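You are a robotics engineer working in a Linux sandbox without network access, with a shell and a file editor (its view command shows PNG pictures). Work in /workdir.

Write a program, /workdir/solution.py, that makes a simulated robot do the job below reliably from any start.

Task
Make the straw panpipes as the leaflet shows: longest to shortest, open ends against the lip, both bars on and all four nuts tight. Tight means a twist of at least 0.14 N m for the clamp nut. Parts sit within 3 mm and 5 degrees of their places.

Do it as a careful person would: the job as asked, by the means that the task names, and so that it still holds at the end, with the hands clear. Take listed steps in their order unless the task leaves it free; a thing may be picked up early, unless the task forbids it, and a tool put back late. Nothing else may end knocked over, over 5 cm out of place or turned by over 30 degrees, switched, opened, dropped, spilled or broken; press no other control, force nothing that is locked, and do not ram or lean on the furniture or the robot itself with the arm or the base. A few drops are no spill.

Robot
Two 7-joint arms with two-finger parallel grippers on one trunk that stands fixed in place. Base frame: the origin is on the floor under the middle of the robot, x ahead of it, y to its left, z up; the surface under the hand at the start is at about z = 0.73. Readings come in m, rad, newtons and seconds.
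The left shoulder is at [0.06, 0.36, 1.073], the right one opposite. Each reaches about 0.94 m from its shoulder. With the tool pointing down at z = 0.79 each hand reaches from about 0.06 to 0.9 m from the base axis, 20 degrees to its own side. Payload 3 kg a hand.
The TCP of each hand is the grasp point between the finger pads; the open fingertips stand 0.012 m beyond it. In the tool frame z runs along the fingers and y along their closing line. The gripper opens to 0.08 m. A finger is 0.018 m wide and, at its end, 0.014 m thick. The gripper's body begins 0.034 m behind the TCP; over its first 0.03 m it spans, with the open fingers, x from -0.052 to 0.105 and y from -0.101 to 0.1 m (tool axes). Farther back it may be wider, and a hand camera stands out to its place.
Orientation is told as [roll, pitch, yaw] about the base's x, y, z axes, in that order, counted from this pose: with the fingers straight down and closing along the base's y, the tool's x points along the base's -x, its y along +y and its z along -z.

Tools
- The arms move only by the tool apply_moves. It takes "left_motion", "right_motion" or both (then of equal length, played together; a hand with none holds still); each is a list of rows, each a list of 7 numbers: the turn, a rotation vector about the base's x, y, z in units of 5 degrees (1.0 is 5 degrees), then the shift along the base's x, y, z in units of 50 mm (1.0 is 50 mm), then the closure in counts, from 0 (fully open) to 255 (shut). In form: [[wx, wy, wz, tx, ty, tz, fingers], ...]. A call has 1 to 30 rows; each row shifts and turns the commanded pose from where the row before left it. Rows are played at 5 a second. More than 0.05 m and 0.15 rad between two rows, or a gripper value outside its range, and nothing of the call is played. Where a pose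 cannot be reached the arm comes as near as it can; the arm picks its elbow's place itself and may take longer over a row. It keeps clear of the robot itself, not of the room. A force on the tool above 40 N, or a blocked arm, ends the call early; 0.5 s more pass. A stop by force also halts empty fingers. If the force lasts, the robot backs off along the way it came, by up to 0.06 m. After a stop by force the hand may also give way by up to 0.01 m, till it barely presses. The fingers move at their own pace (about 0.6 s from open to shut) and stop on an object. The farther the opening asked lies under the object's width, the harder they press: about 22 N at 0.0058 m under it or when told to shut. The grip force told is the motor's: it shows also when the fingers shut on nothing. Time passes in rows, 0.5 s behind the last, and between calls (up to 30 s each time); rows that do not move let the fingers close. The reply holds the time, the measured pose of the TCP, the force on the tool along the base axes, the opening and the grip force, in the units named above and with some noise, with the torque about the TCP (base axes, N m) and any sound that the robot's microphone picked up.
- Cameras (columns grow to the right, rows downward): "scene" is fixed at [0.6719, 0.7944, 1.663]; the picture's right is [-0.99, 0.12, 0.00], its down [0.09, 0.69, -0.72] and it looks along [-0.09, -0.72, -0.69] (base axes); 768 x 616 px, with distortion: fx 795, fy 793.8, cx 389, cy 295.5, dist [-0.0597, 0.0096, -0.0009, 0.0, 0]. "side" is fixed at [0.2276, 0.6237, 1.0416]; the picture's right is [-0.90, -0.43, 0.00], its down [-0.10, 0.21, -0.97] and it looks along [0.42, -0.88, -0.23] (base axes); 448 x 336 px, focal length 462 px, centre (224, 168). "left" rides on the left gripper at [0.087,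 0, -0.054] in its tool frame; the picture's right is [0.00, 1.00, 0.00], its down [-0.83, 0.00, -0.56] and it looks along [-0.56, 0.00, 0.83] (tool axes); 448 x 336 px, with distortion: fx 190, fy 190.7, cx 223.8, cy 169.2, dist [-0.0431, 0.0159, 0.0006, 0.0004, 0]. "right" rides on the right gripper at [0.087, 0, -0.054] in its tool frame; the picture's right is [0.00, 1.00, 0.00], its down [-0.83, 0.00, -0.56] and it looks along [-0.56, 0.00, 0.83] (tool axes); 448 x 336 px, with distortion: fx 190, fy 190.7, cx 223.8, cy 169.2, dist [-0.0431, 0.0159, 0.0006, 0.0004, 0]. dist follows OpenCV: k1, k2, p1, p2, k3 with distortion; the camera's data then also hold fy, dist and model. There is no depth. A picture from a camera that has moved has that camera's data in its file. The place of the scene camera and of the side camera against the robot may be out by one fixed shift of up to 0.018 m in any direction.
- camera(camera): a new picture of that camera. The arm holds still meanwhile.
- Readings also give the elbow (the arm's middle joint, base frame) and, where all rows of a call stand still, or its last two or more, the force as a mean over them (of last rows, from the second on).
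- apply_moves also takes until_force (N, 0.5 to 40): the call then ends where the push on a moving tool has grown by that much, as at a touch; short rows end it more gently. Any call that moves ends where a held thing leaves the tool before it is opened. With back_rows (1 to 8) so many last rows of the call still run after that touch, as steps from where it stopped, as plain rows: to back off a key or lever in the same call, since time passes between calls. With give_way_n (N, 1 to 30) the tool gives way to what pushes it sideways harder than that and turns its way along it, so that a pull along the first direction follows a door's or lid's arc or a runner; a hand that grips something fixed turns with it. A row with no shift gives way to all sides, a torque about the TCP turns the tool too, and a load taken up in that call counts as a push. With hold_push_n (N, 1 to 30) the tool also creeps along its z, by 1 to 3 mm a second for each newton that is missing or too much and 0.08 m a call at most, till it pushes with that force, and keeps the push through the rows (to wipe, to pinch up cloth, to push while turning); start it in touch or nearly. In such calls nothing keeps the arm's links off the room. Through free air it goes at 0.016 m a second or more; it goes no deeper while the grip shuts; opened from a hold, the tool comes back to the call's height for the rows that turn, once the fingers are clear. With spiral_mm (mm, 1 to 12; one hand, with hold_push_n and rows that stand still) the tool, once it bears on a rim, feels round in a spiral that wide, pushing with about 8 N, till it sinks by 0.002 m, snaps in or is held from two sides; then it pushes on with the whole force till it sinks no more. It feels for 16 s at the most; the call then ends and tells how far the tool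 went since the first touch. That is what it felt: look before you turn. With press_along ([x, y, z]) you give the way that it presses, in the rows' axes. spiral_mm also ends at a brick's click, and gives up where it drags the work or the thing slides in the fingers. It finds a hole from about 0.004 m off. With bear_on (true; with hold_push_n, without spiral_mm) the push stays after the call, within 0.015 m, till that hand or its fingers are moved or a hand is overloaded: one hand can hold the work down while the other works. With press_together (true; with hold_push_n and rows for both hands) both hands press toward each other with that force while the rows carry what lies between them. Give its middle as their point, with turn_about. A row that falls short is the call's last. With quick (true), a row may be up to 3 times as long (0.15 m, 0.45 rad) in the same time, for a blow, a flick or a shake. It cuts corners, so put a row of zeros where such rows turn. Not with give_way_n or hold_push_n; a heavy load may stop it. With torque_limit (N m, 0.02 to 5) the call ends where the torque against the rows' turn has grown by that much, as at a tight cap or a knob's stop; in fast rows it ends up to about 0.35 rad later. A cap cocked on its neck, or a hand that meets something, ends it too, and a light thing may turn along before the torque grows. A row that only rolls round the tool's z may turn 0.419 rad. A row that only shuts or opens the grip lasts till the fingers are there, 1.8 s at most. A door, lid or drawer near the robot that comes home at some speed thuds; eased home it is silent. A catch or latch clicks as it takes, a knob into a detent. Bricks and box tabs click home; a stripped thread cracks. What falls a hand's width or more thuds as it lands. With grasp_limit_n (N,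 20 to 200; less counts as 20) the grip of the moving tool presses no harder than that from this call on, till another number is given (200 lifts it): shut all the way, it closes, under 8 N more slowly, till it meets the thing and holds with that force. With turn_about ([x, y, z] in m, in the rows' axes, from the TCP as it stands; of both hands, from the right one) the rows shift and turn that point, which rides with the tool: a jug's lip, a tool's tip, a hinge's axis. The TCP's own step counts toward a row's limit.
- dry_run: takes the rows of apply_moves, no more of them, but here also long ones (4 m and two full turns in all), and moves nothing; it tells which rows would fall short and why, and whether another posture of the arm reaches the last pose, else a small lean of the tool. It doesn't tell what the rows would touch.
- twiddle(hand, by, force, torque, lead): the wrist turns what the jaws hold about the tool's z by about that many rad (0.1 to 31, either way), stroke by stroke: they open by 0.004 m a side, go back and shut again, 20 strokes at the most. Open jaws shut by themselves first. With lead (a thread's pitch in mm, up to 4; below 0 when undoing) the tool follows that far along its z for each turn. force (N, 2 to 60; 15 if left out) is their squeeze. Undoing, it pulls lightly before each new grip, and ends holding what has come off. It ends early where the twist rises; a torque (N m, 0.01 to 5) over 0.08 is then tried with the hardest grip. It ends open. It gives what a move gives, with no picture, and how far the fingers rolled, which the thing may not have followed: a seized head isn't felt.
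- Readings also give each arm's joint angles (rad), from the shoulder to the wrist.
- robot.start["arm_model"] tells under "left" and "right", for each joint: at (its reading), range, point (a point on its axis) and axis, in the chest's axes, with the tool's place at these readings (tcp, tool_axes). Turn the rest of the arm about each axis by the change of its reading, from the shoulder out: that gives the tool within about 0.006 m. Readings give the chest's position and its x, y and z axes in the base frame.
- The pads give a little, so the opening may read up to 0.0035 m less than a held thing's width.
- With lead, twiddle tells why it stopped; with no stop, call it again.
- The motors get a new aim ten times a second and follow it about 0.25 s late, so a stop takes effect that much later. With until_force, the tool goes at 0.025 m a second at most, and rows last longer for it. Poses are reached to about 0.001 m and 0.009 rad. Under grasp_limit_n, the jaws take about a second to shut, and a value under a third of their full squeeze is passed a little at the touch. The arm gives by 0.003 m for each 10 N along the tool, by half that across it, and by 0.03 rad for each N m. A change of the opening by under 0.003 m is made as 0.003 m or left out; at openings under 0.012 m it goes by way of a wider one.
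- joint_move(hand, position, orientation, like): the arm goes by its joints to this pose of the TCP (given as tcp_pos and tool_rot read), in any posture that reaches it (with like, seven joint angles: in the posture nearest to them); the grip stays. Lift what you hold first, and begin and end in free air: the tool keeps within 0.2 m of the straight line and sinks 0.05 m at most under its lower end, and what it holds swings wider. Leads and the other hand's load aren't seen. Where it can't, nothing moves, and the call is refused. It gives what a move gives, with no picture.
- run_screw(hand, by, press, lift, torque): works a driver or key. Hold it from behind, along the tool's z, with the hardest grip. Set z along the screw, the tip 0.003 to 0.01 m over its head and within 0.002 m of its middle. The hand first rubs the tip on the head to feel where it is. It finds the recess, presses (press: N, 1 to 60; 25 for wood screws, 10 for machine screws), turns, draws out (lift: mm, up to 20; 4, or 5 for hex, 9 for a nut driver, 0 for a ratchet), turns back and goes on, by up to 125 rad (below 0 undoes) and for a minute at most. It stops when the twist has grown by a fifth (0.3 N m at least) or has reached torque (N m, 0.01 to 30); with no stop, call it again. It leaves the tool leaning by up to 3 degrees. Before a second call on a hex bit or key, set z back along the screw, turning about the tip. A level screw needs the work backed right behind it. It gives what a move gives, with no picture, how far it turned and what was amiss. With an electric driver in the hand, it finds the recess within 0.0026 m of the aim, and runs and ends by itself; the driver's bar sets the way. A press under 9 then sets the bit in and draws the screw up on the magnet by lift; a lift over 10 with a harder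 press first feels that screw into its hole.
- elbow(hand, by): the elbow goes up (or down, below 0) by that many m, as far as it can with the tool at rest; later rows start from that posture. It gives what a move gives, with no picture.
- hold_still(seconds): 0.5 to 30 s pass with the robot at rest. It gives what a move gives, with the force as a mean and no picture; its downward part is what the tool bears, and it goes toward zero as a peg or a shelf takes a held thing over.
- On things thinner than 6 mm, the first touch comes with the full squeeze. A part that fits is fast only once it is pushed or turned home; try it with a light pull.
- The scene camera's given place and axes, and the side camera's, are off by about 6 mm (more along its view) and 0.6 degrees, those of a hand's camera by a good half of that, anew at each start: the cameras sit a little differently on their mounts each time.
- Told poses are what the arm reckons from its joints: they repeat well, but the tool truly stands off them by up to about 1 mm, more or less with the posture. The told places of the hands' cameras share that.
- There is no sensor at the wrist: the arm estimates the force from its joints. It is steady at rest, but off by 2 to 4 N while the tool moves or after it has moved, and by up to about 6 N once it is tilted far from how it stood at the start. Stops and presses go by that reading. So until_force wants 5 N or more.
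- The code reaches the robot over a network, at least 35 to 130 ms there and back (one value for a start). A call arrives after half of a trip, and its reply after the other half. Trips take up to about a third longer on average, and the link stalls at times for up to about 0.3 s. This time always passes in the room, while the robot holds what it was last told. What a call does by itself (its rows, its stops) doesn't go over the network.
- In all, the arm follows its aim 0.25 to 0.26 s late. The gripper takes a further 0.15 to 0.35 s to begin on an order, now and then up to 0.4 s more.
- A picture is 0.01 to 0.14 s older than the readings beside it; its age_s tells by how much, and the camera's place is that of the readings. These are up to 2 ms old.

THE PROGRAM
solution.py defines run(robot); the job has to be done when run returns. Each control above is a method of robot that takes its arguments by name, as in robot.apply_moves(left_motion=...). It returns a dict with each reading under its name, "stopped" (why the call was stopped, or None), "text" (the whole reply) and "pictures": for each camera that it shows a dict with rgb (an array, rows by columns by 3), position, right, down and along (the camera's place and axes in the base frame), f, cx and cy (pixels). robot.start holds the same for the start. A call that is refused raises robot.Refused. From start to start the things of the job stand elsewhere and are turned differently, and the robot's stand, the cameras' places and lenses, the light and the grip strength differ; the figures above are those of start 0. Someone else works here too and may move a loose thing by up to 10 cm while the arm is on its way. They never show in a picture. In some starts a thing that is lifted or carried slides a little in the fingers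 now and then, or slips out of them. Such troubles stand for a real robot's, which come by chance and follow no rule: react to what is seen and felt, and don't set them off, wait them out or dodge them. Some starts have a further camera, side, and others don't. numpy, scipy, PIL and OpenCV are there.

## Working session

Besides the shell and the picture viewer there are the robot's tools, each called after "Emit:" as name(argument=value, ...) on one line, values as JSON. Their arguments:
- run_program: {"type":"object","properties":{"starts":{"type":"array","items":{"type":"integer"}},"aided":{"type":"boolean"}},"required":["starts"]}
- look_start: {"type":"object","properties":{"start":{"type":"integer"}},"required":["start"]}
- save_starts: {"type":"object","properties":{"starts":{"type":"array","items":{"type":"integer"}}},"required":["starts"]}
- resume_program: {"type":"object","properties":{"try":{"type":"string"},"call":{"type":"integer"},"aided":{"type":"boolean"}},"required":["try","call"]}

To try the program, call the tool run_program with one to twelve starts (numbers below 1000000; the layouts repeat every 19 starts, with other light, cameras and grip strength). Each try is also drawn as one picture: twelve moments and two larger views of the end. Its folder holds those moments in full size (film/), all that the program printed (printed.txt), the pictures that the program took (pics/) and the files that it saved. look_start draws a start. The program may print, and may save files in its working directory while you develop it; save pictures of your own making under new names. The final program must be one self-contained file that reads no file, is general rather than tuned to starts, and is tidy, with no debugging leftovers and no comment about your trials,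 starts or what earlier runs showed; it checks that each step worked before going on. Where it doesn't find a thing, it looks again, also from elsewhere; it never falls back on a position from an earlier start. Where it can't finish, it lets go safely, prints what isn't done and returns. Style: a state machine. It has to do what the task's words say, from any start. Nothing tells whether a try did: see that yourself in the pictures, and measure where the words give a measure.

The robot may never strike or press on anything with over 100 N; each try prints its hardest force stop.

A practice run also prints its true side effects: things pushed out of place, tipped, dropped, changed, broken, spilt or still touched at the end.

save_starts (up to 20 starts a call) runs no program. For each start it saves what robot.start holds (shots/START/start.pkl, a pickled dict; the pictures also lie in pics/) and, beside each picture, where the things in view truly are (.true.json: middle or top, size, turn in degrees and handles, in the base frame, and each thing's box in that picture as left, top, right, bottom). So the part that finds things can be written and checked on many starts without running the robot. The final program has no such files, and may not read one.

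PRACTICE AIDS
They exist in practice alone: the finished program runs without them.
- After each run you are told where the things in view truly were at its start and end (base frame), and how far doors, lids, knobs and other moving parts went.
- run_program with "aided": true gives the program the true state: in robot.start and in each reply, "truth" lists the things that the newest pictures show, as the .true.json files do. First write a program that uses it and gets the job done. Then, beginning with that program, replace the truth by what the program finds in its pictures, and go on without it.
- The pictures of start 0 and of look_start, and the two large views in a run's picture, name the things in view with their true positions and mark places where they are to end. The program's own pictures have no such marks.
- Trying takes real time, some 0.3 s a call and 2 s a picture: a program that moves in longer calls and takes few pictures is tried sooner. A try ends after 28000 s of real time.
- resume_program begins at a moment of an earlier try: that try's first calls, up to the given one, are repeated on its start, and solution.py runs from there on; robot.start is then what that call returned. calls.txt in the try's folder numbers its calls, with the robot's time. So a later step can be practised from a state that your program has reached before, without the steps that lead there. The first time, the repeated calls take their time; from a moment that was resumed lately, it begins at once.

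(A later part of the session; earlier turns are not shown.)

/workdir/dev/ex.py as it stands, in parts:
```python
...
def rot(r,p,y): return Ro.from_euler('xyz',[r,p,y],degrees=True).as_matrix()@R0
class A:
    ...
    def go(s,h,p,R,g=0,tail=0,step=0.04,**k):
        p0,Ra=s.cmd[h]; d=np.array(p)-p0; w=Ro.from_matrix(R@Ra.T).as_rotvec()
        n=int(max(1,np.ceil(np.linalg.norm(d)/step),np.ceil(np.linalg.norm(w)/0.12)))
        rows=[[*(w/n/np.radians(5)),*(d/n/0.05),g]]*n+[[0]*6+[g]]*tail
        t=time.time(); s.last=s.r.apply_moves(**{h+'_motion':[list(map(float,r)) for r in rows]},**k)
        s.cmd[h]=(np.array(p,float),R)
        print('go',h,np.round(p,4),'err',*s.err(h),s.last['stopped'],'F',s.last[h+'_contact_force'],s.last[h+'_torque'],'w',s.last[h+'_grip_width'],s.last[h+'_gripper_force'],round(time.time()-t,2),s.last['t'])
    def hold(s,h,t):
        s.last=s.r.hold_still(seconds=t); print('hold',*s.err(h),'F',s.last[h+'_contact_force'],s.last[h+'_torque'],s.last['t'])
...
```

View /tmp/m0.png

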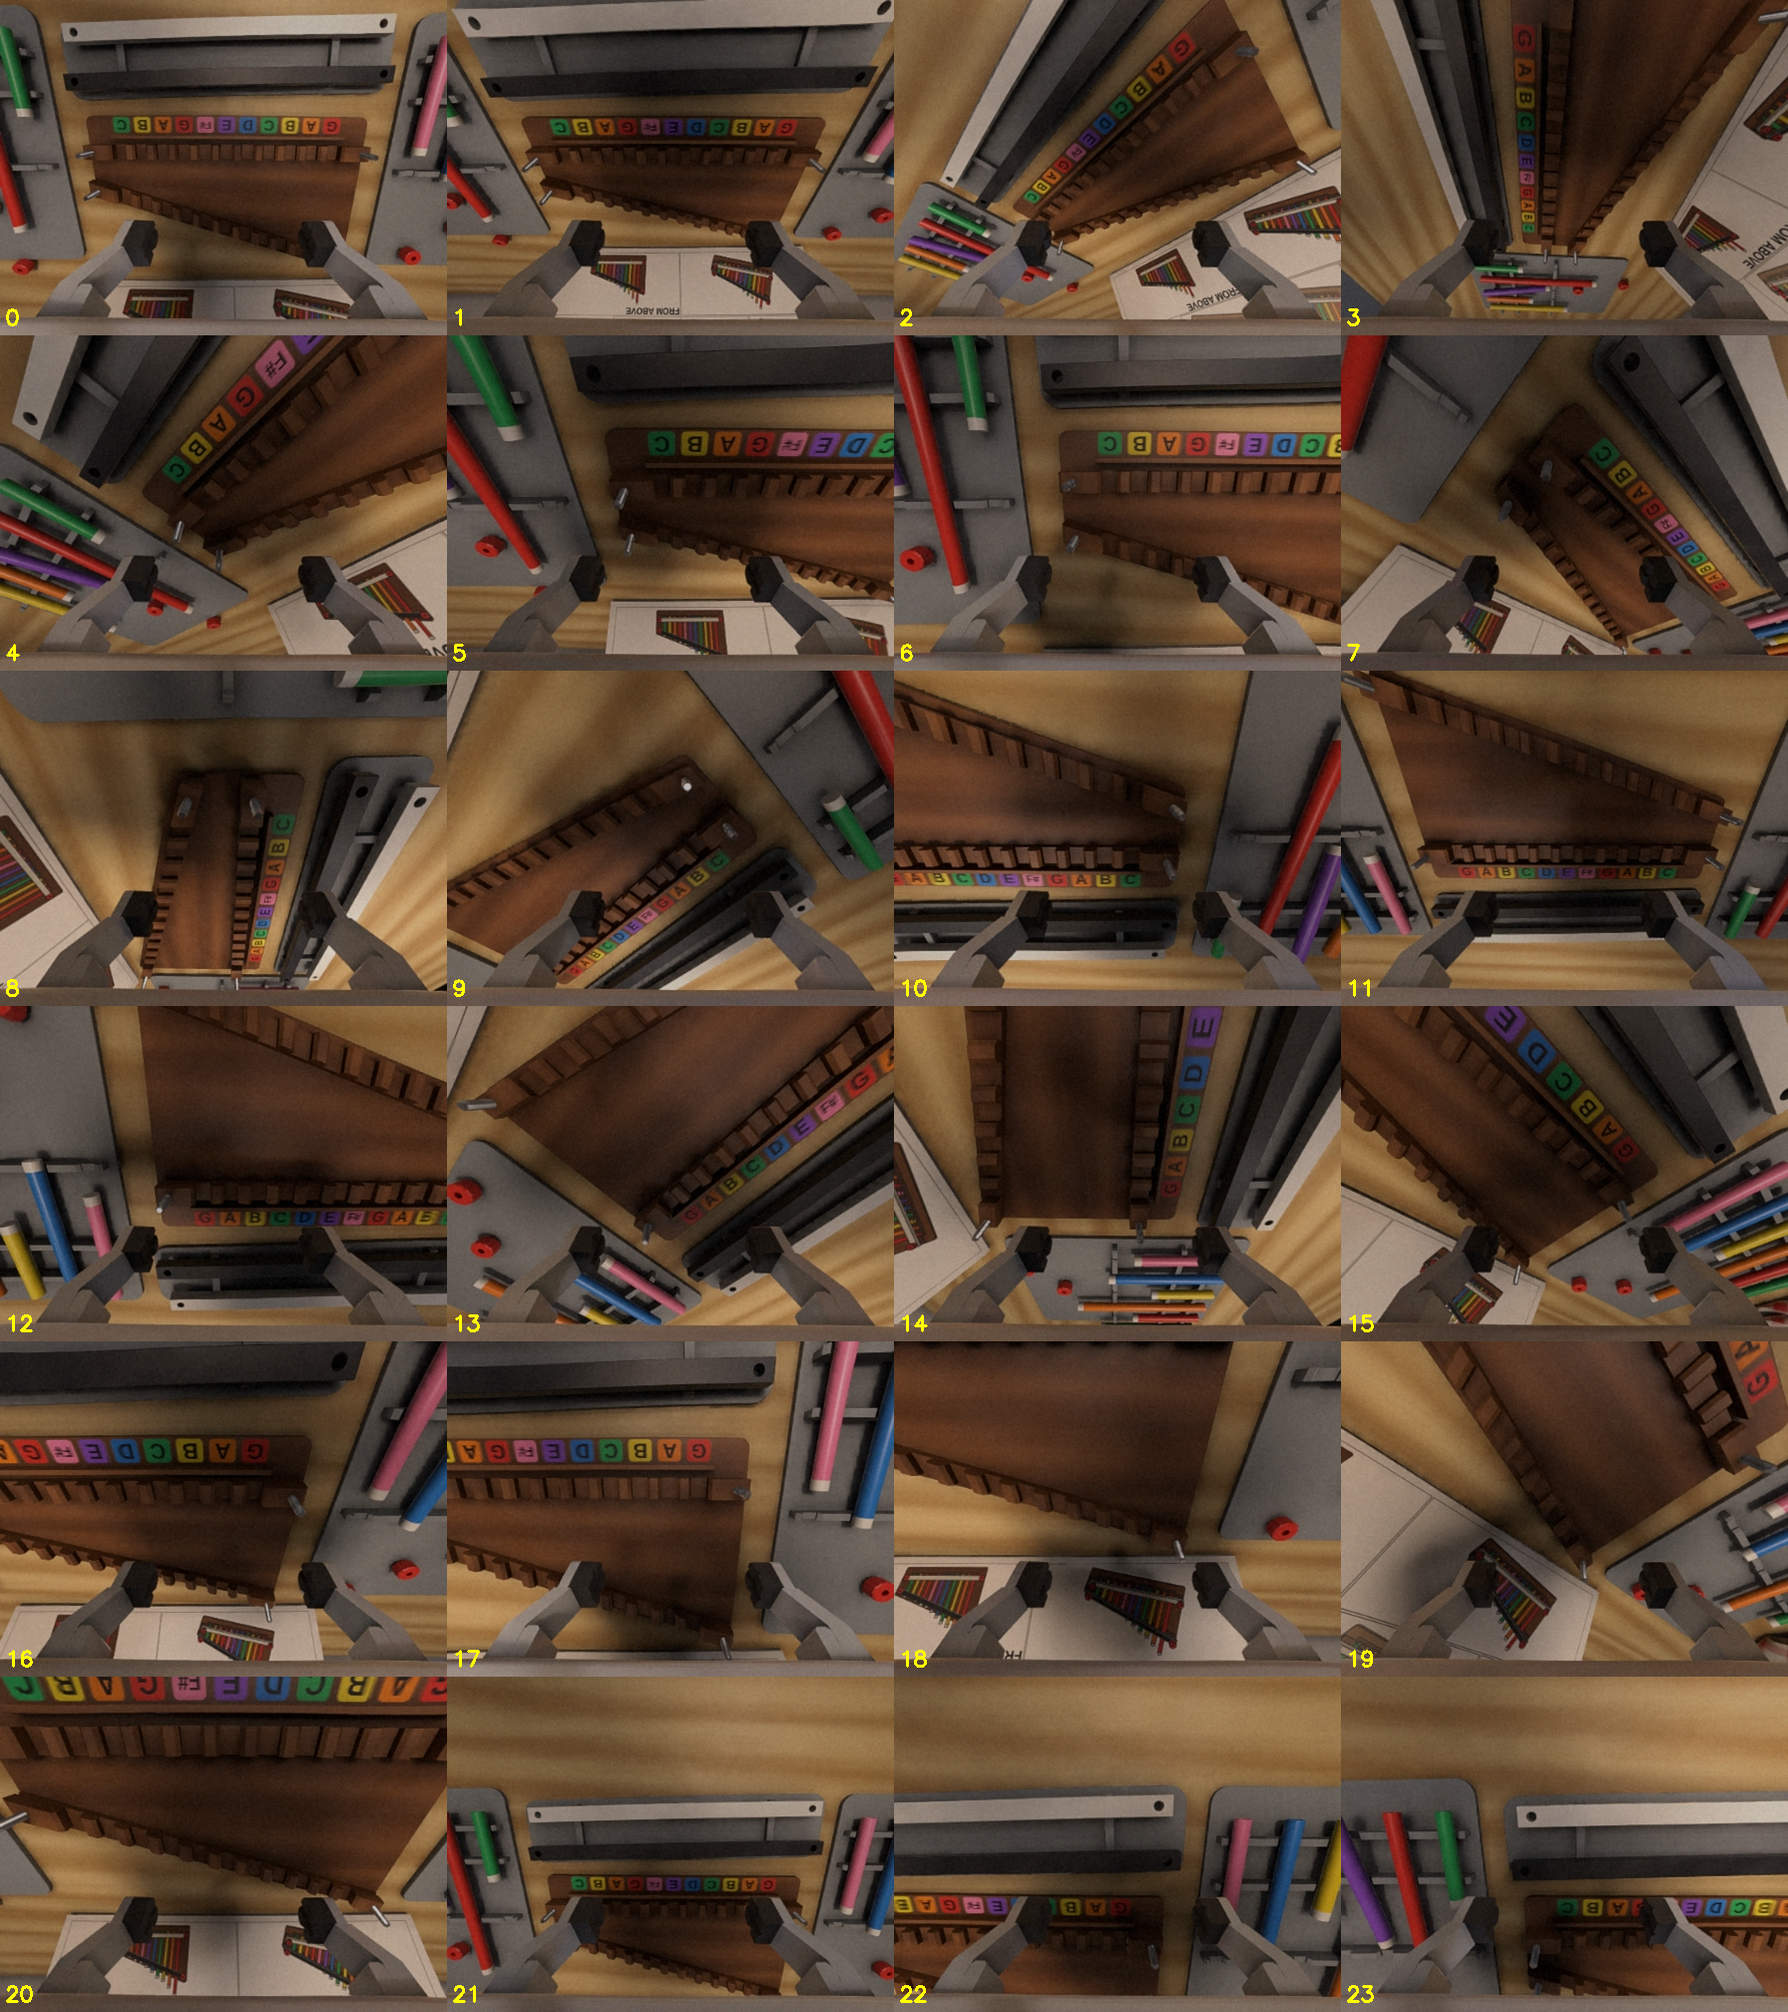

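View /tmp/m1.png

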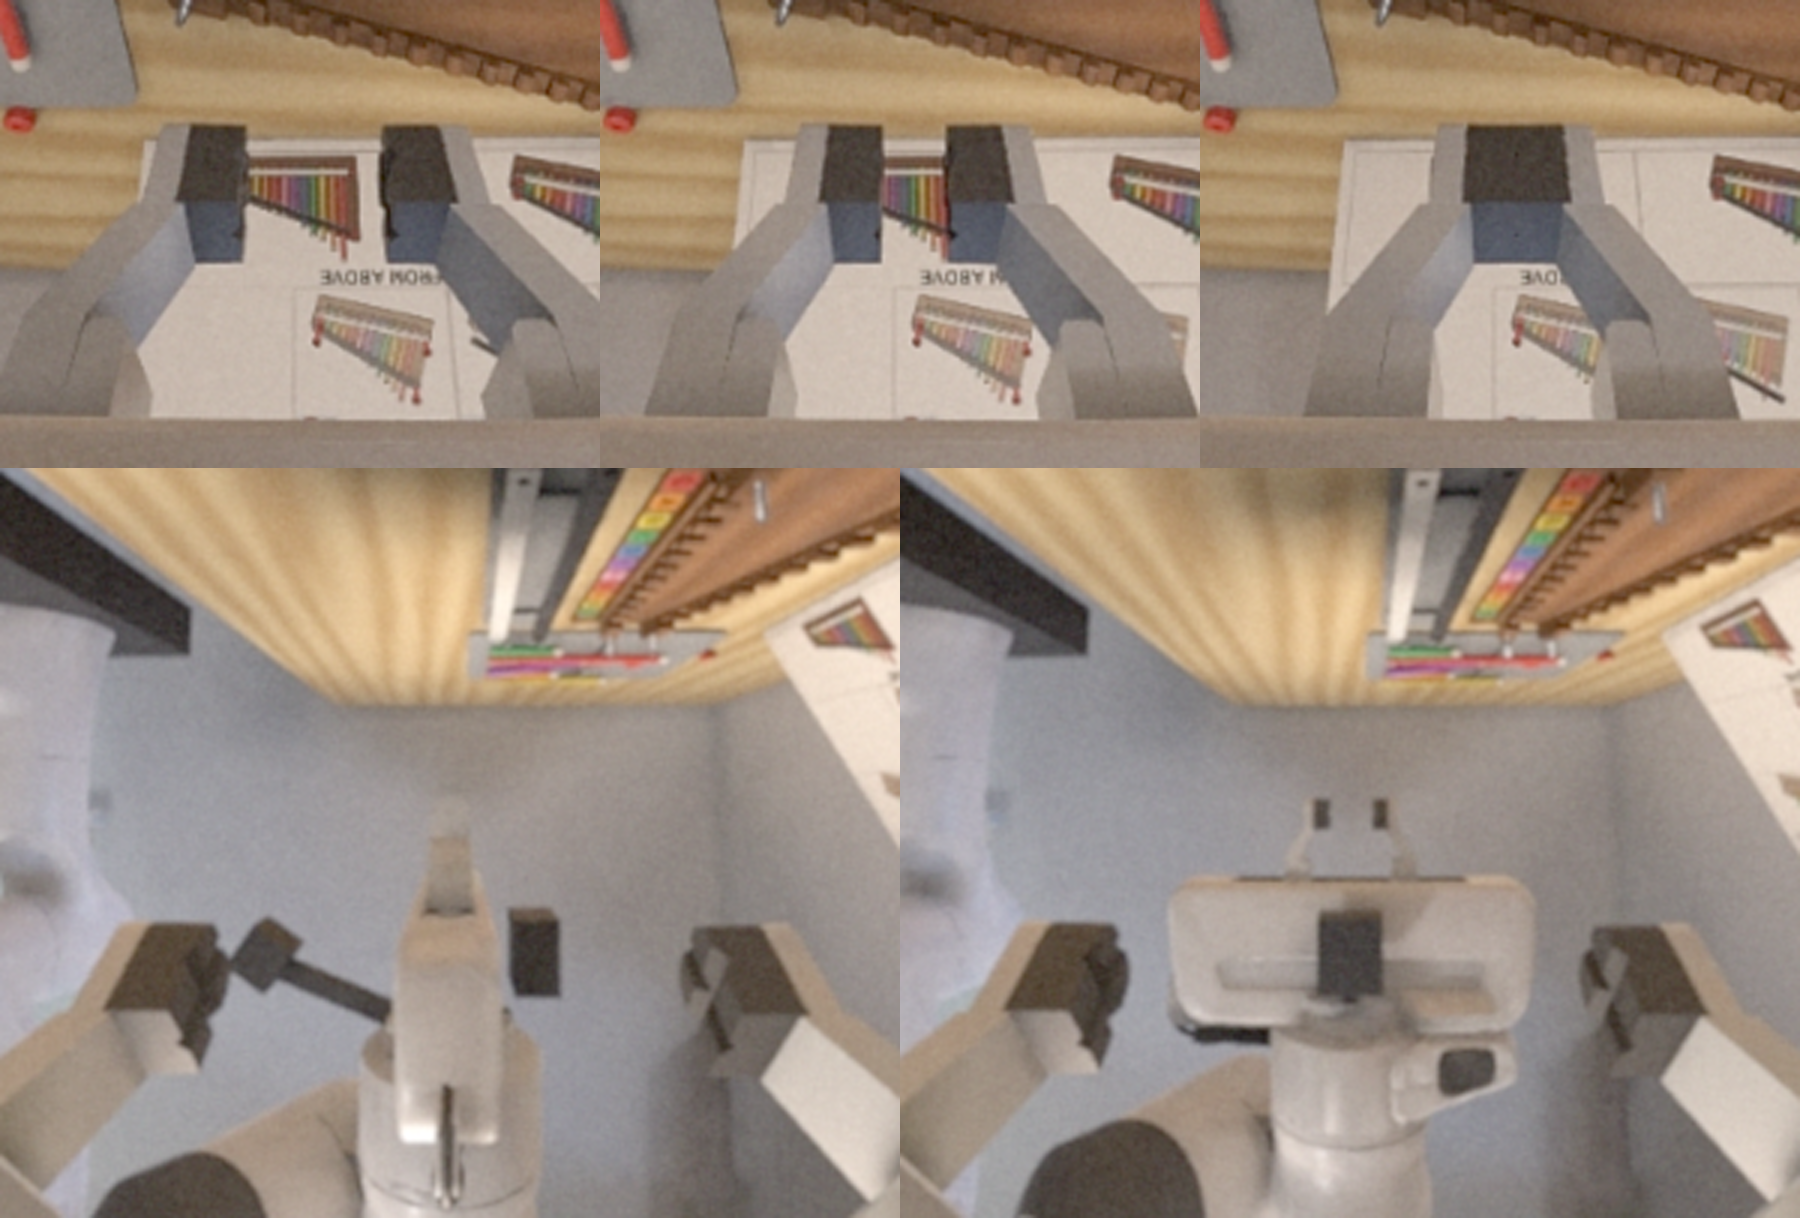

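```bash
cd /workdir; cat > solution.py <<'E'
exec(open('/workdir/dev/ex.py').read())
def run(robot):
    a=A(robot); h='right'
    rs=np.random.RandomState(0)
    a.go('left',[0.45,0.35,1.05],rot(0,0,0))
    for i in range(14):
        p=np.array([0.68,-0.25,0.85])+rs.uniform(-1,1,3)*[0.06,0.12,0.02]; R=rot(*rs.uniform(-1,1,3)*[8,8,50])
        print('--')
        a.go(h,p+[0,0,0.009],R)
        a.go(h,p+[0,0,0.006],R)
        a.go(h,p+[0,0,0.003],R)
        a.go(h,p,R,tail=1)
        a.hold(h,0.5)
E
```

```text
(no output)
```

Emit:
run_program(starts=[0], aided=true)

```text
start 0: the program ran to its end; ended at 72 s after 71 calls; force stops 0; side effects: none; picture: runs/005_start0/film.png
truly, at the start (base frame, m): panpipe frame middle [0.724, -0.22, 0.752], turned -90.0 degrees; long straw pipe middle [0.652, -0.478, 0.75], turned -89.0 degrees; long straw pipe middle [0.643, 0.121, 0.75], turned -90.0 degrees; long straw pipe middle [0.631, -0.605, 0.75], turned -89.0 degrees; long straw pipe middle [0.628, 0.205, 0.75], turned -90.0 degrees; long straw pipe middle [0.619, 0.037, 0.75], turned -90.0 degrees; long straw pipe middle [0.608, -0.521, 0.749], turned -89.0 degrees; long straw pipe middle [0.604, -0.005, 0.75], turned -90.0 degrees; short straw pipe middle [0.6, 0.163, 0.75], turned -90.0 degrees; short straw pipe middle [0.592, -0.563, 0.75], turned -89.0 degrees; short straw pipe middle [0.589, 0.079, 0.75], turned -90.0 degrees; short straw pipe middle [0.583, -0.437, 0.75], turned -89.0 degrees; clamp bar middle [0.541, -0.22, 0.748], turned -88.0 degrees; clamp bar middle [0.585, -0.219, 0.748], turned -88.0 degrees; clamp nut middle [0.798, 0.025, 0.743], turned -90.0 degrees; clamp nut middle [0.824, -0.501, 0.738], turned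 -47.0 degrees
truly, at the end (base frame, m): panpipe frame middle [0.724, -0.22, 0.752], turned -90.0 degrees; long straw pipe middle [0.652, -0.478, 0.75], turned -89.0 degrees; long straw pipe middle [0.643, 0.121, 0.75], turned -90.0 degrees; long straw pipe middle [0.631, -0.605, 0.75], turned -89.0 degrees; long straw pipe middle [0.628, 0.205, 0.75], turned -90.0 degrees; long straw pipe middle [0.619, 0.037, 0.75], turned -90.0 degrees; long straw pipe middle [0.608, -0.521, 0.749], turned -89.0 degrees; long straw pipe middle [0.604, -0.005, 0.75], turned -90.0 degrees; short straw pipe middle [0.6, 0.163, 0.75], turned -90.0 degrees; short straw pipe middle [0.592, -0.563, 0.75], turned -89.0 degrees; short straw pipe middle [0.589, 0.079, 0.75], turned -90.0 degrees; short straw pipe middle [0.583, -0.437, 0.75], turned -89.0 degrees; clamp bar middle [0.541, -0.22, 0.748], turned -88.0 degrees; clamp bar middle [0.585, -0.219, 0.748], turned -88.0 degrees; clamp nut middle [0.798, 0.025, 0.743], turned -90.0 degrees; clamp nut middle [0.824, -0.501, 0.738], turned -47.0 degrees
, 0.6] [0.16, 0.24, 0.02] w 0.0801 0.0 0.51 53.6
go right [ 0.6391 -0.3435  0.8563] err [0.0236 0.11   0.5468] [0.203  0.7024 0.121 ] None F [1.6, -0.2, 0.0] [0.1, 0.28, 0.04] w 0.0801 0.0 0.64 54.6
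hold [0.0236 0.11   0.6468] [0.203  0.7024 0.121 ] F [1.5, -0.2, 0.0] [0.1, 0.29, 0.04] 55.7
--
go right [ 0.7185 -0.3467  0.8725] err [-0.3192 -0.3043  0.0822] [ 0.8348  0.9026 -1.3913] None F [-0.8, 0.1, 2.3] [0.15, -0.05, 0.16] w 0.0801 0.0 0.76 56.8
go right [ 0.7185 -0.3467  0.8695] err [ 0.0808 -0.5043  0.5822] [ 0.7794 -0.0966 -3.3909] None F [0.5, -0.2, 1.7] [0.24, 0.14, 0.14] w 0.0801 0.0 0.84 57.6
go right [ 0.7185 -0.3467  0.8665] err [ 0.1808 -0.5043  0.2822] [ 0.7794 -0.0966 -3.3909] None F [-0.1, -0.4, 1.6] [0.26, 0.1, 0.14] w 0.0801 0.0 0.52 58.4
go right [ 0.7185 -0.3467  0.8635] err [-0.0192 -0.5043  0.2822] [ 0.8352  0.9022 -2.3913] None F [-0.3, -0.5, 2.1] [0.25, 0.04, 0.11] w 0.0801 0.0 0.63 59.4
hold [-0.0192 -0.5043  0.2822] [ 1.7134 -1.15   -2.5226] F [-0.3, -0.5, 2.1] [0.25, 0.04, 0.11] 60.4
--
go right [ 0.7372 -0.2248  0.8686] err [-0.4113 -0.0629  0.2295] [-2.9286 -3.2296 -2.1378] None F [-1.6, -0.3, 0.6] [0.1, -0.07, 0.21] w 0.0801 0.0 1.15 62.2
go right [ 0.7372 -0.2248  0.8656] err [-0.3113 -0.1629  0.0295] [-1.6929 -1.6579  1.8625] None F [-1.5, -1.9, 1.4] [0.3, -0.06, 0.19] w 0.0801 0.0 0.92 63.0
go right [ 0.7372 -0.2248  0.8626] err [-0.6113 -0.2629 -0.4705] [-0.4636 -0.0803  1.8628] None F [-1.1, -2.6, 1.9] [0.38, 0.01, 0.21] w 0.0801 0.0 0.51 63.7
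go right [ 0.7372 -0.2248  0.8596] err [-0.2113 -0.2629 -0.4705] [-1.6929 -1.6579  1.8625] None F [-1.0, -1.4, 1.9] [0.32, 0.02, 0.27] w 0.0801 0.1 0.62 64.7
hold [-0.2113 -0.2629 -0.3705] [-1.6929 -1.6579  1.8625] F [-1.0, -1.4, 1.9] [0.33, 0.02, 0.27] 65.8
--
go right [ 0.6555 -0.3415  0.8517] err [-0.6368 -0.0947  0.5807] [-0.8962 -0.6175  0.9442] None F [-1.3, -0.7, 1.5] [0.23, 0.07, 0.07] w 0.0801 0.0 1.53 68.1
go right [ 0.6555 -0.3415  0.8487] err [-0.5368 -0.2947 -0.0193] [-1.226   0.3282 -2.0553] None F [-1.4, -2.2, 1.1] [0.29, 0.03, 0.11] w 0.0801 0.0 1.02 69.1
go right [ 0.6555 -0.3415  0.8457] err [-0.5368 -0.0947 -0.0193] [-1.226   0.3282 -2.0553] None F [-1.4, -1.6, 1.4] [0.23, 0.05, 0.11] w 0.0801 0.0 0.55 69.9
go right [ 0.6555 -0.3415  0.8427] err [-0.5368 -0.2947 -0.0193] [-1.226   0.3282 -2.0553] None F [-2.3, -1.2, 2.6] [0.22, -0.07, 0.12] w 0.0801 0.0 0.64 70.9
hold [-0.5368 -0.3947 -0.0193] [-1.226   0.3282 -2.0553] F [-2.3, -1.2, 2.6] [0.22, -0.08, 0.11] 71.9
```

```bash
cd /workdir; sed -E 's/.*err //; s/(None)? F .*//' runs/005_start0/printed.txt | python3 -c "
import sys,re
for l in sys.stdin:
    v=re.findall(r'-?\d+\.\d*',l); print(' '.join('%5.1f'%float(x) for x in v), '\n' if 'hold' in l else '|',end='') if v else None"
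```

```text
  0.0  -0.2  -0.5  -4.0  -2.0  -0.0 | -0.6  -0.7  -0.5  -3.3   2.6   0.3 | -0.8  -0.7   0.7  -2.5  -0.3  -1.7 | -0.7  -0.5   0.5  -2.5  -0.3  -1.7 | -0.7  -0.6   0.2  -2.5  -0.3  -1.7 | -0.7  -0.6   0.2  -2.5  -0.3  -1.7 
  0.1  -0.9   0.4  -2.4  -0.6  -3.2 | -0.1  -0.2   0.5   1.4   2.6   0.4 | -0.2  -0.3  -0.0   1.4   2.6   0.4 |  0.1  -0.2  -0.0   1.4   2.6   0.4 | -0.0  -0.2  -0.0   1.4   2.6   0.4 
 -0.3  -0.2   0.9  -4.7   4.1   0.2 | -0.4  -0.5   0.6  -5.2   4.9  -2.8 | -0.3  -0.4   0.4  -5.2   4.9  -2.8 | -0.3  -0.4   0.6  -5.2   4.9  -2.8 | -0.3  -0.4   0.6  -5.2   4.9  -2.8 
 -0.7  -0.5   0.7   1.3   4.9  -0.6 | -0.6  -0.2   0.2  -0.5   4.0  -0.6 | -0.3  -0.2  -0.2  -0.5   4.0  -0.6 | -0.3  -0.3   0.3   0.5   2.2  -0.6 | -0.3  -0.3   0.3   0.5   2.2  -0.6 
 -0.6  -0.5   0.3  -4.6  -2.4   1.0 | -0.3  -0.6  -0.4  -5.3  -0.3   4.0 | -0.3  -0.3   0.1  -5.3  -0.3   4.0 | -0.2  -0.3   0.5  -5.3  -0.3   4.0 | -0.3  -0.3   0.5  -5.3  -0.3   4.0 
 -0.2   0.4  -0.1  -5.2   0.3   2.0 | -0.1   0.4   0.4  -2.9  -1.2  -1.7 | -0.2   0.5   0.1  -2.9  -1.2  -1.7 | -0.4  -0.6   0.1  -3.3   0.7  -1.7 | -0.4  -0.6   0.2  -3.1  -0.3  -1.7 
 -1.0   0.2   0.7   3.1  -1.1   2.0 | -0.9  -0.7  -0.3   1.4   1.1  -0.1 | -0.7  -0.4   0.6   1.1  -0.9  -0.1 | -0.6  -0.5   0.4   1.1  -0.9  -0.1 | -0.6  -0.5   0.5   3.1  -1.1   0.0 
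 -0.1  -0.7   0.2   3.2  -1.3   1.9 | -0.1  -0.5   0.7   1.6  -0.1   1.8 | -0.1  -0.4   0.7   1.6  -0.1   1.8 | -0.0  -0.6   0.2   1.6  -0.1   1.8 | -0.0  -0.6   0.3   1.6  -0.1   1.8 
 -0.7   0.4   0.4  -2.1  -2.7  -3.5 | -0.4   0.4  -0.0  -1.5  -0.5  -3.3 | -0.5   0.3   0.3  -2.1  -2.7  -3.5 | -0.2   0.3   0.6  -2.1  -2.7  -3.5 | -0.3   0.2   0.6  -2.1  -2.7  -3.5 
 -0.3  -0.0   0.7   0.0   2.6  -2.9 | -0.1  -0.1   0.8   0.0   2.6  -2.9 | -0.3  -0.2   0.4   0.0   2.6  -2.9 |  0.0  -0.0  -0.1   0.0   2.6  -2.9 |  0.0  -0.0  -0.0   0.0   2.6  -2.9 
 -0.2   0.3  -0.3  -2.2  -0.8   4.0 | -0.1   0.1   0.5  -0.0  -0.3   0.1 |  0.0   0.2  -0.2  -1.7   1.2   1.0 |  0.0   0.1   0.5   0.2   0.7   0.1 |  0.0   0.1   0.6   0.2   0.7   0.1 
 -0.3  -0.3   0.1   0.8   0.9  -1.4 |  0.1  -0.5   0.6   0.8  -0.1  -3.4 |  0.2  -0.5   0.3   0.8  -0.1  -3.4 | -0.0  -0.5   0.3   0.8   0.9  -2.4 | -0.0  -0.5   0.3   1.7  -1.1  -2.5 
 -0.4  -0.1   0.2  -2.9  -3.2  -2.1 | -0.3  -0.2   0.0  -1.7  -1.7   1.9 | -0.6  -0.3  -0.5  -0.5  -0.1   1.9 | -0.2  -0.3  -0.5  -1.7  -1.7   1.9 | -0.2  -0.3  -0.4  -1.7  -1.7   1.9 
 -0.6  -0.1   0.6  -0.9  -0.6   0.9 | -0.5  -0.3  -0.0  -1.2   0.3  -2.1 | -0.5  -0.1  -0.0  -1.2   0.3  -2.1 | -0.5  -0.3  -0.0  -1.2   0.3  -2.1 | -0.5  -0.4  -0.0  -1.2   0.3  -2.1 
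```

```bash
cd /workdir; cat > dev/geo.py <<'E'
import numpy as np, cv2, pickle, json
from scipy.spatial.transform import Rotation as Ro
from scipy.optimize import least_squares
from scipy.ndimage import map_coordinates
np.set_printoptions(precision=4,suppress=True,linewidth=170)
R0=np.diag([-1.,1,-1])
class View:
    def __init__(s,pic,corr=None):
        s.rgb=np.asarray(pic['rgb']); s.pic=pic
        R=np.array([pic['right'],pic['down'],pic['along']],float).T
        u,_,vt=np.linalg.svd(R); s.R0=u@vt; s.C0=np.array(pic['position'],float)
        s.f=np.array([pic['f'],pic.get('fy',pic['f'])]); s.c=np.array([pic['cx'],pic['cy']])
        s.k=np.array(pic.get('dist',[0]*5),float); s.set(np.zeros(6) if corr is None else corr)
    def set(s,c): s.C=s.C0+s.R0@c[:3]; s.R=s.R0@Ro.from_rotvec(c[3:6]).as_matrix(); return s
    def proj(s,X):
        P=(np.asarray(X,float)-s.C)@s.R; z=np.maximum(P[...,2],1e-4); x=P[...,0]/z; y=P[...,1]/z
        r2=np.minimum(x*x+y*y,9); k1,k2,p1,p2,k3=s.k; g=1+r2*(k1+r2*(k2+r2*k3))
        return np.stack([x*g+2*p1*x*y+p2*(r2+2*x*x),y*g+p1*(r2+2*y*y)+2*p2*x*y],-1)*s.f+s.c
    def ray(s,uv):
        K=np.array([[s.f[0],0,s.c[0]],[0,s.f[1],s.c[1]],[0,0,1]])
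        n=cv2.undistortPointsIter(np.asarray(uv,float).reshape(-1,1,2),K,s.k,None,None,(3,30,1e-9)).reshape(-1,2)
        d=np.c_[n,np.ones(len(n))]@s.R.T; return d/np.linalg.norm(d,axis=1)[:,None]
    def plane(s,uv,z):
        d=s.ray(uv); return s.C+d*((z-s.C[2])/d[:,2])[:,None]
    def ortho(s,x0,x1,y0,y1,z,res):
        X,Y=np.meshgrid(np.arange(x1,x0,-res),np.arange(y1,y0,-res),indexing='ij')
        uv=s.proj(np.stack([X,Y,X*0+z],-1)).astype(np.float32)
        return cv2.remap(s.rgb,uv[...,0],uv[...,1],cv2.INTER_CUBIC)
def gam(m,g=0.6): return (255*(m/255.)**g).astype(np.uint8)
def save(n,m): cv2.imwrite(n,np.ascontiguousarray(m[...,::-1]) if m.ndim==3 else m)
E
cat > /tmp/a.py <<'E'
exec(open('/workdir/dev/geo.py').read())
for i in range(19):
    s=pickle.load(open(f'shots/{i}/start.pkl','rb'))
    o=[]
    for h in('left','right'):
        v=View(s['pictures'][h]); R=Ro.from_euler('xyz',s[h+'_tool_rot']).as_matrix()@R0
        o+=[R.T@(v.C-s[h+'_tcp_pos']),(R.T@v.R)[:,2],v.f,v.c,v.k[:2]]
    print(i,*o[:5],*o[5:8])
P=pickle.load(open('runs/004_start0/pics2.pkl','rb'))
save('/tmp/m0.png',np.vstack([gam(View(P[i][1]).ortho(0.615,0.70,-0.40,-0.04,0.736,0.00025)) for i in (0,6,17,11)]))
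E
python3 /tmp/a.py
```

```text
0 [ 0.0873 -0.0003 -0.0544] [-0.5618  0.0007  0.8272] [190.  190.7] [223.8 169.2] [-0.0431  0.0159] [ 0.087   0.0005 -0.0529] [-0.5615  0.0006  0.8275] [190.  190.7]
1 [ 0.0864 -0.0006 -0.0543] [-0.5625  0.      0.8268] [190.  190.7] [223.8 169.2] [-0.0431  0.0159] [ 0.0867 -0.0006 -0.0533] [-0.562   0.      0.8271] [190.  190.7]
2 [ 0.0872 -0.0003 -0.0544] [-0.5624  0.0005  0.8269] [190.  190.7] [223.8 169.2] [-0.0431  0.0159] [ 0.0871  0.0001 -0.0531] [-0.5621  0.0005  0.827 ] [190.  190.7]
3 [ 0.0866 -0.0008 -0.0544] [-0.5611 -0.0005  0.8278] [190.  190.7] [223.8 169.2] [-0.0431  0.0159] [ 0.0867 -0.0001 -0.0532] [-0.5618 -0.0003  0.8273] [190.  190.7]
4 [ 0.0868  0.0004 -0.0543] [-0.5612  0.0005  0.8277] [190.  190.7] [223.8 169.2] [-0.0431  0.0159] [ 0.0864  0.0002 -0.0529] [-0.5614  0.0013  0.8276] [190.  190.7]
5 [ 0.0862  0.0005 -0.0542] [-0.5619  0.0005  0.8272] [190.  190.7] [223.8 169.2] [-0.0431  0.0159] [ 0.0861  0.0001 -0.053 ] [-0.561   0.0003  0.8278] [190.  190.7]
6 [ 0.0871  0.0005 -0.0543] [-0.5623 -0.0004  0.8269] [190.  190.7] [223.8 169.2] [-0.0431  0.0159] [ 0.0868  0.0004 -0.053 ] [-0.5628  0.0004  0.8266] [190.  190.7]
7 [ 0.0873 -0.0001 -0.0542] [-0.563  -0.0008  0.8265] [190.  190.7] [223.8 169.2] [-0.0431  0.0159] [ 0.0868  0.0006 -0.0533] [-0.5634 -0.001   0.8262] [190.  190.7]
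8 [ 0.0871  0.0002 -0.0541] [-0.5611  0.0002  0.8277] [190.  190.7] [223.8 169.2] [-0.0431  0.0159] [ 0.0868  0.0006 -0.0533] [-0.5609 -0.0014  0.8279] [190.  190.7]
9 [ 0.0862 -0.0003 -0.0545] [-0.562   0.0009  0.8271] [190.  190.7] [223.8 169.2] [-0.0431  0.0159] [ 0.0865 -0.0005 -0.053 ] [-0.5626  0.0004  0.8267] [190.  190.7]
10 [ 0.0867  0.0004 -0.0543] [-0.5616  0.      0.8274] [190.  190.7] [223.8 169.2] [-0.0431  0.0159] [ 0.0864  0.0006 -0.053 ] [-0.5607  0.0003  0.828 ] [190.  190.7]
11 [ 0.0867  0.0009 -0.0544] [-0.5618  0.0012  0.8273] [190.  190.7] [223.8 169.2] [-0.0431  0.0159] [ 0.0866  0.0005 -0.0531] [-0.5628  0.0018  0.8266] [190.  190.7]
12 [ 0.0874 -0.0004 -0.0544] [-0.5606 -0.0001  0.8281] [190.  190.7] [223.8 169.2] [-0.0431  0.0159] [ 0.0871  0.0002 -0.0534] [-0.5604  0.0009  0.8282] [190.  190.7]
13 [ 0.0861 -0.0005 -0.0545] [-0.5622  0.0004  0.827 ] [190.  190.7] [223.8 169.2] [-0.0431  0.0159] [ 0.0866 -0.0006 -0.0529] [-0.5612  0.0007  0.8277] [190.  190.7]
14 [ 0.0862  0.0004 -0.0539] [-0.563  -0.0002  0.8265] [190.  190.7] [223.8 169.2] [-0.0431  0.0159] [ 0.0862 -0.0001 -0.0531] [-0.563   0.0007  0.8265] [190.  190.7]
15 [ 0.0872 -0.0002 -0.0539] [-0.5622  0.0002  0.827 ] [190.  190.7] [223.8 169.2] [-0.0431  0.0159] [ 0.0867  0.0005 -0.0529] [-0.5622 -0.001   0.827 ] [190.  190.7]
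16 [ 0.086   0.0004 -0.0545] [-0.5613  0.0003  0.8276] [190.  190.7] [223.8 169.2] [-0.0431  0.0159] [ 0.0862  0.0002 -0.0529] [-0.5621 -0.0006  0.827 ] [190.  190.7]
17 [ 0.0869 -0.0012 -0.0545] [-0.5628  0.0002  0.8266] [190.  190.7] [223.8 169.2] [-0.0431  0.0159] [ 0.0872  0.     -0.0532] [-0.5619 -0.0006  0.8272] [190.  190.7]
18 [ 0.0868 -0.0006 -0.0548] [-0.5638 -0.0001  0.8259] [190.  190.7] [223.8 169.2] [-0.0431  0.0159] [ 0.0871 -0.0002 -0.0529] [-0.5641 -0.0002  0.8257] [190.  190.7]
```

View /tmp/m0.png

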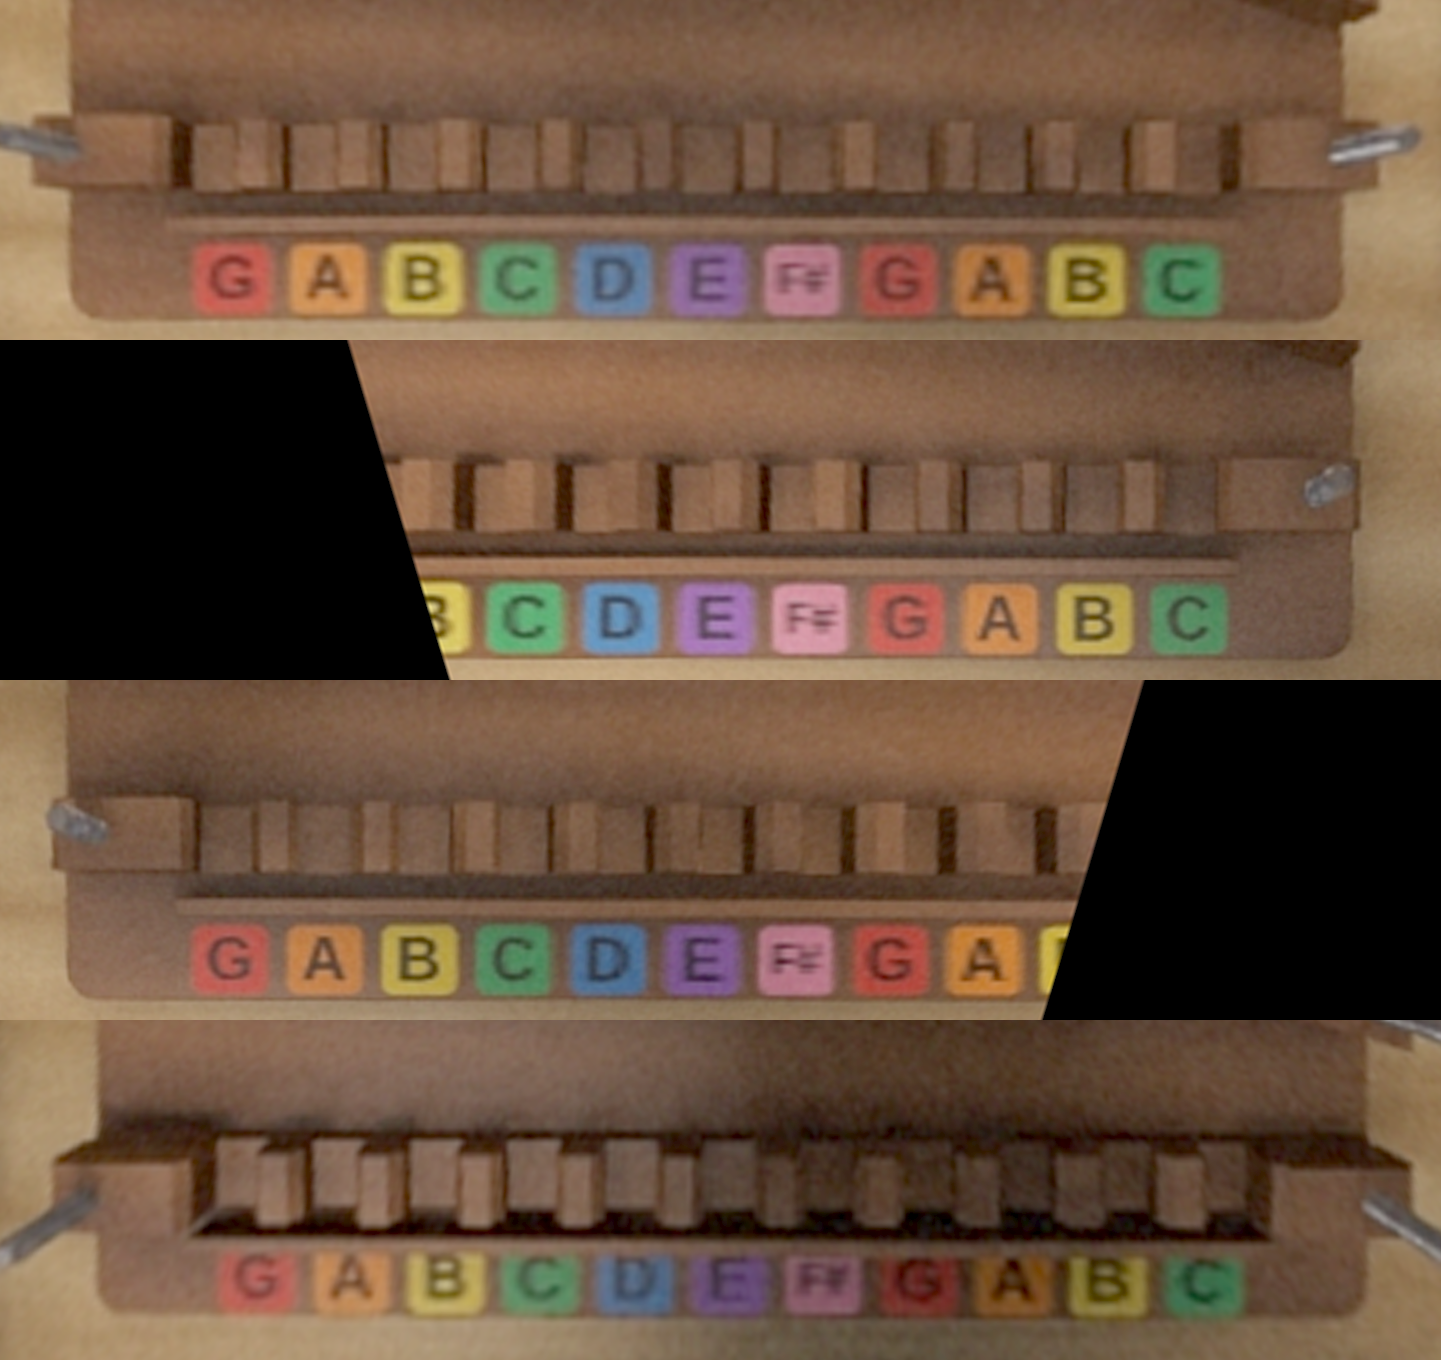

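```bash
cd /workdir; cat >> dev/geo.py <<'E'
def sample(v,X):
    uv=v.proj(X).astype(np.float32); sh=uv.shape[:-1]
    m=uv.reshape(sh[0],-1,2)
    return cv2.remap(v.rgb.astype(np.float32),m[...,0],m[...,1],cv2.INTER_CUBIC,borderMode=cv2.BORDER_CONSTANT,borderValue=(np.nan,)*3).reshape(*sh,3)
def crossing(s,prof,s0,reach):
    """place where colour passes from inside (low s) to outside near s0"""
    for it in range(2):
        a=prof[(s>s0-reach)&(s<s0-0.6*reach)].mean(0); b=prof[(s>s0+0.6*reach)&(s<s0+reach)].mean(0)
        d=a-b; t=(prof-b)@d/(d@d+1e-9)
        w=np.abs(s-s0)<reach
        i=np.where(w[:-1]&(t[:-1]>=0.5)&(t[1:]<0.5))[0]
        if not len(i): return np.nan
        i=i[np.argmin(np.abs(s[i]-s0))]; s0=s[i]+(s[i+1]-s[i])*(t[i]-.5)/(t[i]-t[i+1])
    return s0
def label_centre(v,c,ex,ey):
    c=np.array(c,float); s=np.arange(0.004,0.0145,0.0002); b=np.linspace(-0.006,0.006,13); size=[0,0]
    for it in range(3):
        for j,(e,o) in enumerate(((ex,ey),(ey,ex))):
            r=[]
            for sg in(1,-1):
                p=sample(v,c+sg*s[:,None,None]*e+b[None,:,None]*o).mean(1)
                if np.isnan(p).any(): return None
                r.append(crossing(s,p,0.0095,0.0022))
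            if np.isnan(r).any(): return None
            c=c+e*(r[0]-r[1])/2; size[j]=sum(r)
    return c,size
E
cat > /tmp/a.py <<'E'
exec(open('/workdir/dev/geo.py').read())
P=pickle.load(open('runs/004_start0/pics2.pkl','rb'))[:24]
V=[View(p[1]) for p in P]
for v,p in list(zip(V,P))[::3]:
    s=p[2];R=Ro.from_euler('xyz',s['right_tool_rot']).as_matrix()@R0
    print(R.T@(v.C-s['right_tcp_pos']),(R.T@v.R)[:,2],(R.T@v.R)[:,0])
T=V[0].ortho(0.618,0.642,-0.356,-0.086,0.736,0.0005).astype(np.float32)
def ch(m): m=m.astype(np.float32)+8; return m/m.sum(-1,keepdims=True)
obs=[]
ex=np.array([1.,0,0]);ey=np.array([0,1.,0])
for i,v in enumerate(V):
    O=v.ortho(0.608,0.652,-0.366,-0.076,0.736,0.0005)
    r=cv2.matchTemplate(ch(O),ch(T),cv2.TM_CCOEFF_NORMED); a,b=np.unravel_index(r.argmax(),r.shape)
    off=np.array([(20-a),(20-b),0])*0.0005
    n=0
    for k in range(11):
        q=label_centre(v,np.array([0.630,-0.098-0.0238*k,0.736])+off,ex,ey)
        if q is not None and all(abs(np.array(q[1])-0.0188)<0.0012): obs.append((i,k,v.proj(q[0]),q[1])); n+=1
    print(i,off,n,end=';')
def pts(p): 
    k=np.arange(11); return np.stack([p[6]+np.sin(p[9])*(k-5)*p[10],p[7]-np.cos(p[9])*(k-5)*p[10],k*0+p[8]],1)
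def res(p):
    X=pts(p); [v.set(p[:6]) for v in V]
    return np.concatenate([V[i].proj(X[k])-uv for i,k,uv,_ in obs])
r=least_squares(res,np.r_[np.zeros(6),0.63,-0.22,0.736,0,0.024],loss='soft_l1',f_scale=0.3,x_scale=1e-3)
print(); print(r.x*1000, np.median(np.abs(r.fun)), np.median([o[3] for o in obs],0))
e=res(r.x).reshape(-1,2); X=pts(r.x)
for i in range(24):
    d=[V[i].plane(uv,r.x[8])[0]-X[k] for j,k,uv,_ in obs if j==i]
    if d: print(i,len(d),np.round(np.median(d,0)[:2]*1000,2),np.round(np.std(d,0)[:2]*1000,2))
np.save('dev/c0.npy',r.x)
E
python3 /tmp/a.py
```

```text
[ 0.0866  0.0005 -0.0531] [-0.5614  0.0011  0.8276] [ 0.0016  1.     -0.0002]
[ 0.0873 -0.0005 -0.053 ] [-0.5613  0.001   0.8276] [ 0.0017  1.     -0.0001]
[ 0.0867  0.0002 -0.0529] [-0.5613  0.0005  0.8276] [-0.0005  1.     -0.0009]
[ 0.0858 -0.0002 -0.0533] [-0.5627  0.0007  0.8267] [ 0.0008  1.     -0.0002]
[ 0.0863  0.0001 -0.0529] [-0.5635 -0.0005  0.8261] [-0.0001  1.      0.0006]
[ 0.0867  0.0006 -0.0529] [-0.5622  0.001   0.827 ] [ 0.0011  1.     -0.0005]
[ 0.087   0.0006 -0.053 ] [-0.5616 -0.0005  0.8274] [-0.0002  1.      0.0004]
[ 0.0865  0.0008 -0.0531] [-0.5612  0.0001  0.8277] [0.0005 1.     0.0002]
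0 [0. 0. 0.] 5;1 [-0.0005  0.      0.    ] 10;2 [0.0025 0.001  0.    ] 3;3 [0.005  0.0005 0.    ] 6;4 [ 0.003 -0.001  0.   ] 0;5 [ 0.    -0.002  0.   ] 0;6 [ 0.    -0.002  0.   ] 4;7 [-0.001 -0.005  0.   ] 5;8 [ 0.0005 -0.0075  0.    ] 7;9 [ 0.0015 -0.0085  0.    ] 9;10 [ 0.003 -0.008  0.   ] 7;11 [ 0.004  -0.0055  0.    ] 11;12 [ 0.0035 -0.0045  0.    ] 7;13 [ 0.001 -0.005  0.   ] 6;14 [ 0.    -0.004  0.   ] 2;15 [-0.0015 -0.0015  0.    ] 2;16 [0.    0.002 0.   ] 0;17 [0.     0.0015 0.    ] 3;18 [0.01 0.01 0.  ] 0;19 [-0.001 -0.001  0.   ] 0;20 [ 0.004  -0.0005  0.    ] 0;21 [-0.001  -0.0005  0.    ] 11;22 [-0.002  0.002  0.   ] 7;23 [-0.001  -0.0025  0.    ] 6;
[  -2.0153    3.6618   -1.796     4.1198   -3.278    -2.2693  631.9238 -219.7643  736.1539    1.1528   23.9904] 0.19381351458028462 [0.0185 0.0189]
0 5 [-0.09  0.03] [0.13 0.11]
1 10 [0.12 0.1 ] [0.18 0.18]
2 3 [ 0.34 -0.18] [0.2 0.2]
3 6 [-0.67  0.04] [0.19 0.22]
6 4 [ 0.15 -0.28] [0.24 0.15]
7 5 [-0.42  0.22] [0.23 0.14]
8 7 [-0.22 -0.01] [0.32 0.31]
9 9 [0.38 0.27] [0.37 0.22]
10 7 [-0.63 -0.01] [1.24 0.19]
11 11 [0.25 0.14] [0.33 0.15]
12 7 [ 0.39 -0.23] [0.29 0.19]
13 6 [0.47 0.02] [0.33 0.14]
14 2 [-0.46  0.42] [0.15 0.04]
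15 2 [-0.48  0.14] [0.1  0.08]
17 3 [-0.13  0.09] [0.05 0.24]
21 11 [ 0.23 -0.15] [0.19 0.17]
22 7 [-0.11  0.04] [0.26 0.23]
23 6 [ 0.06 -0.09] [0.18 0.16]
```

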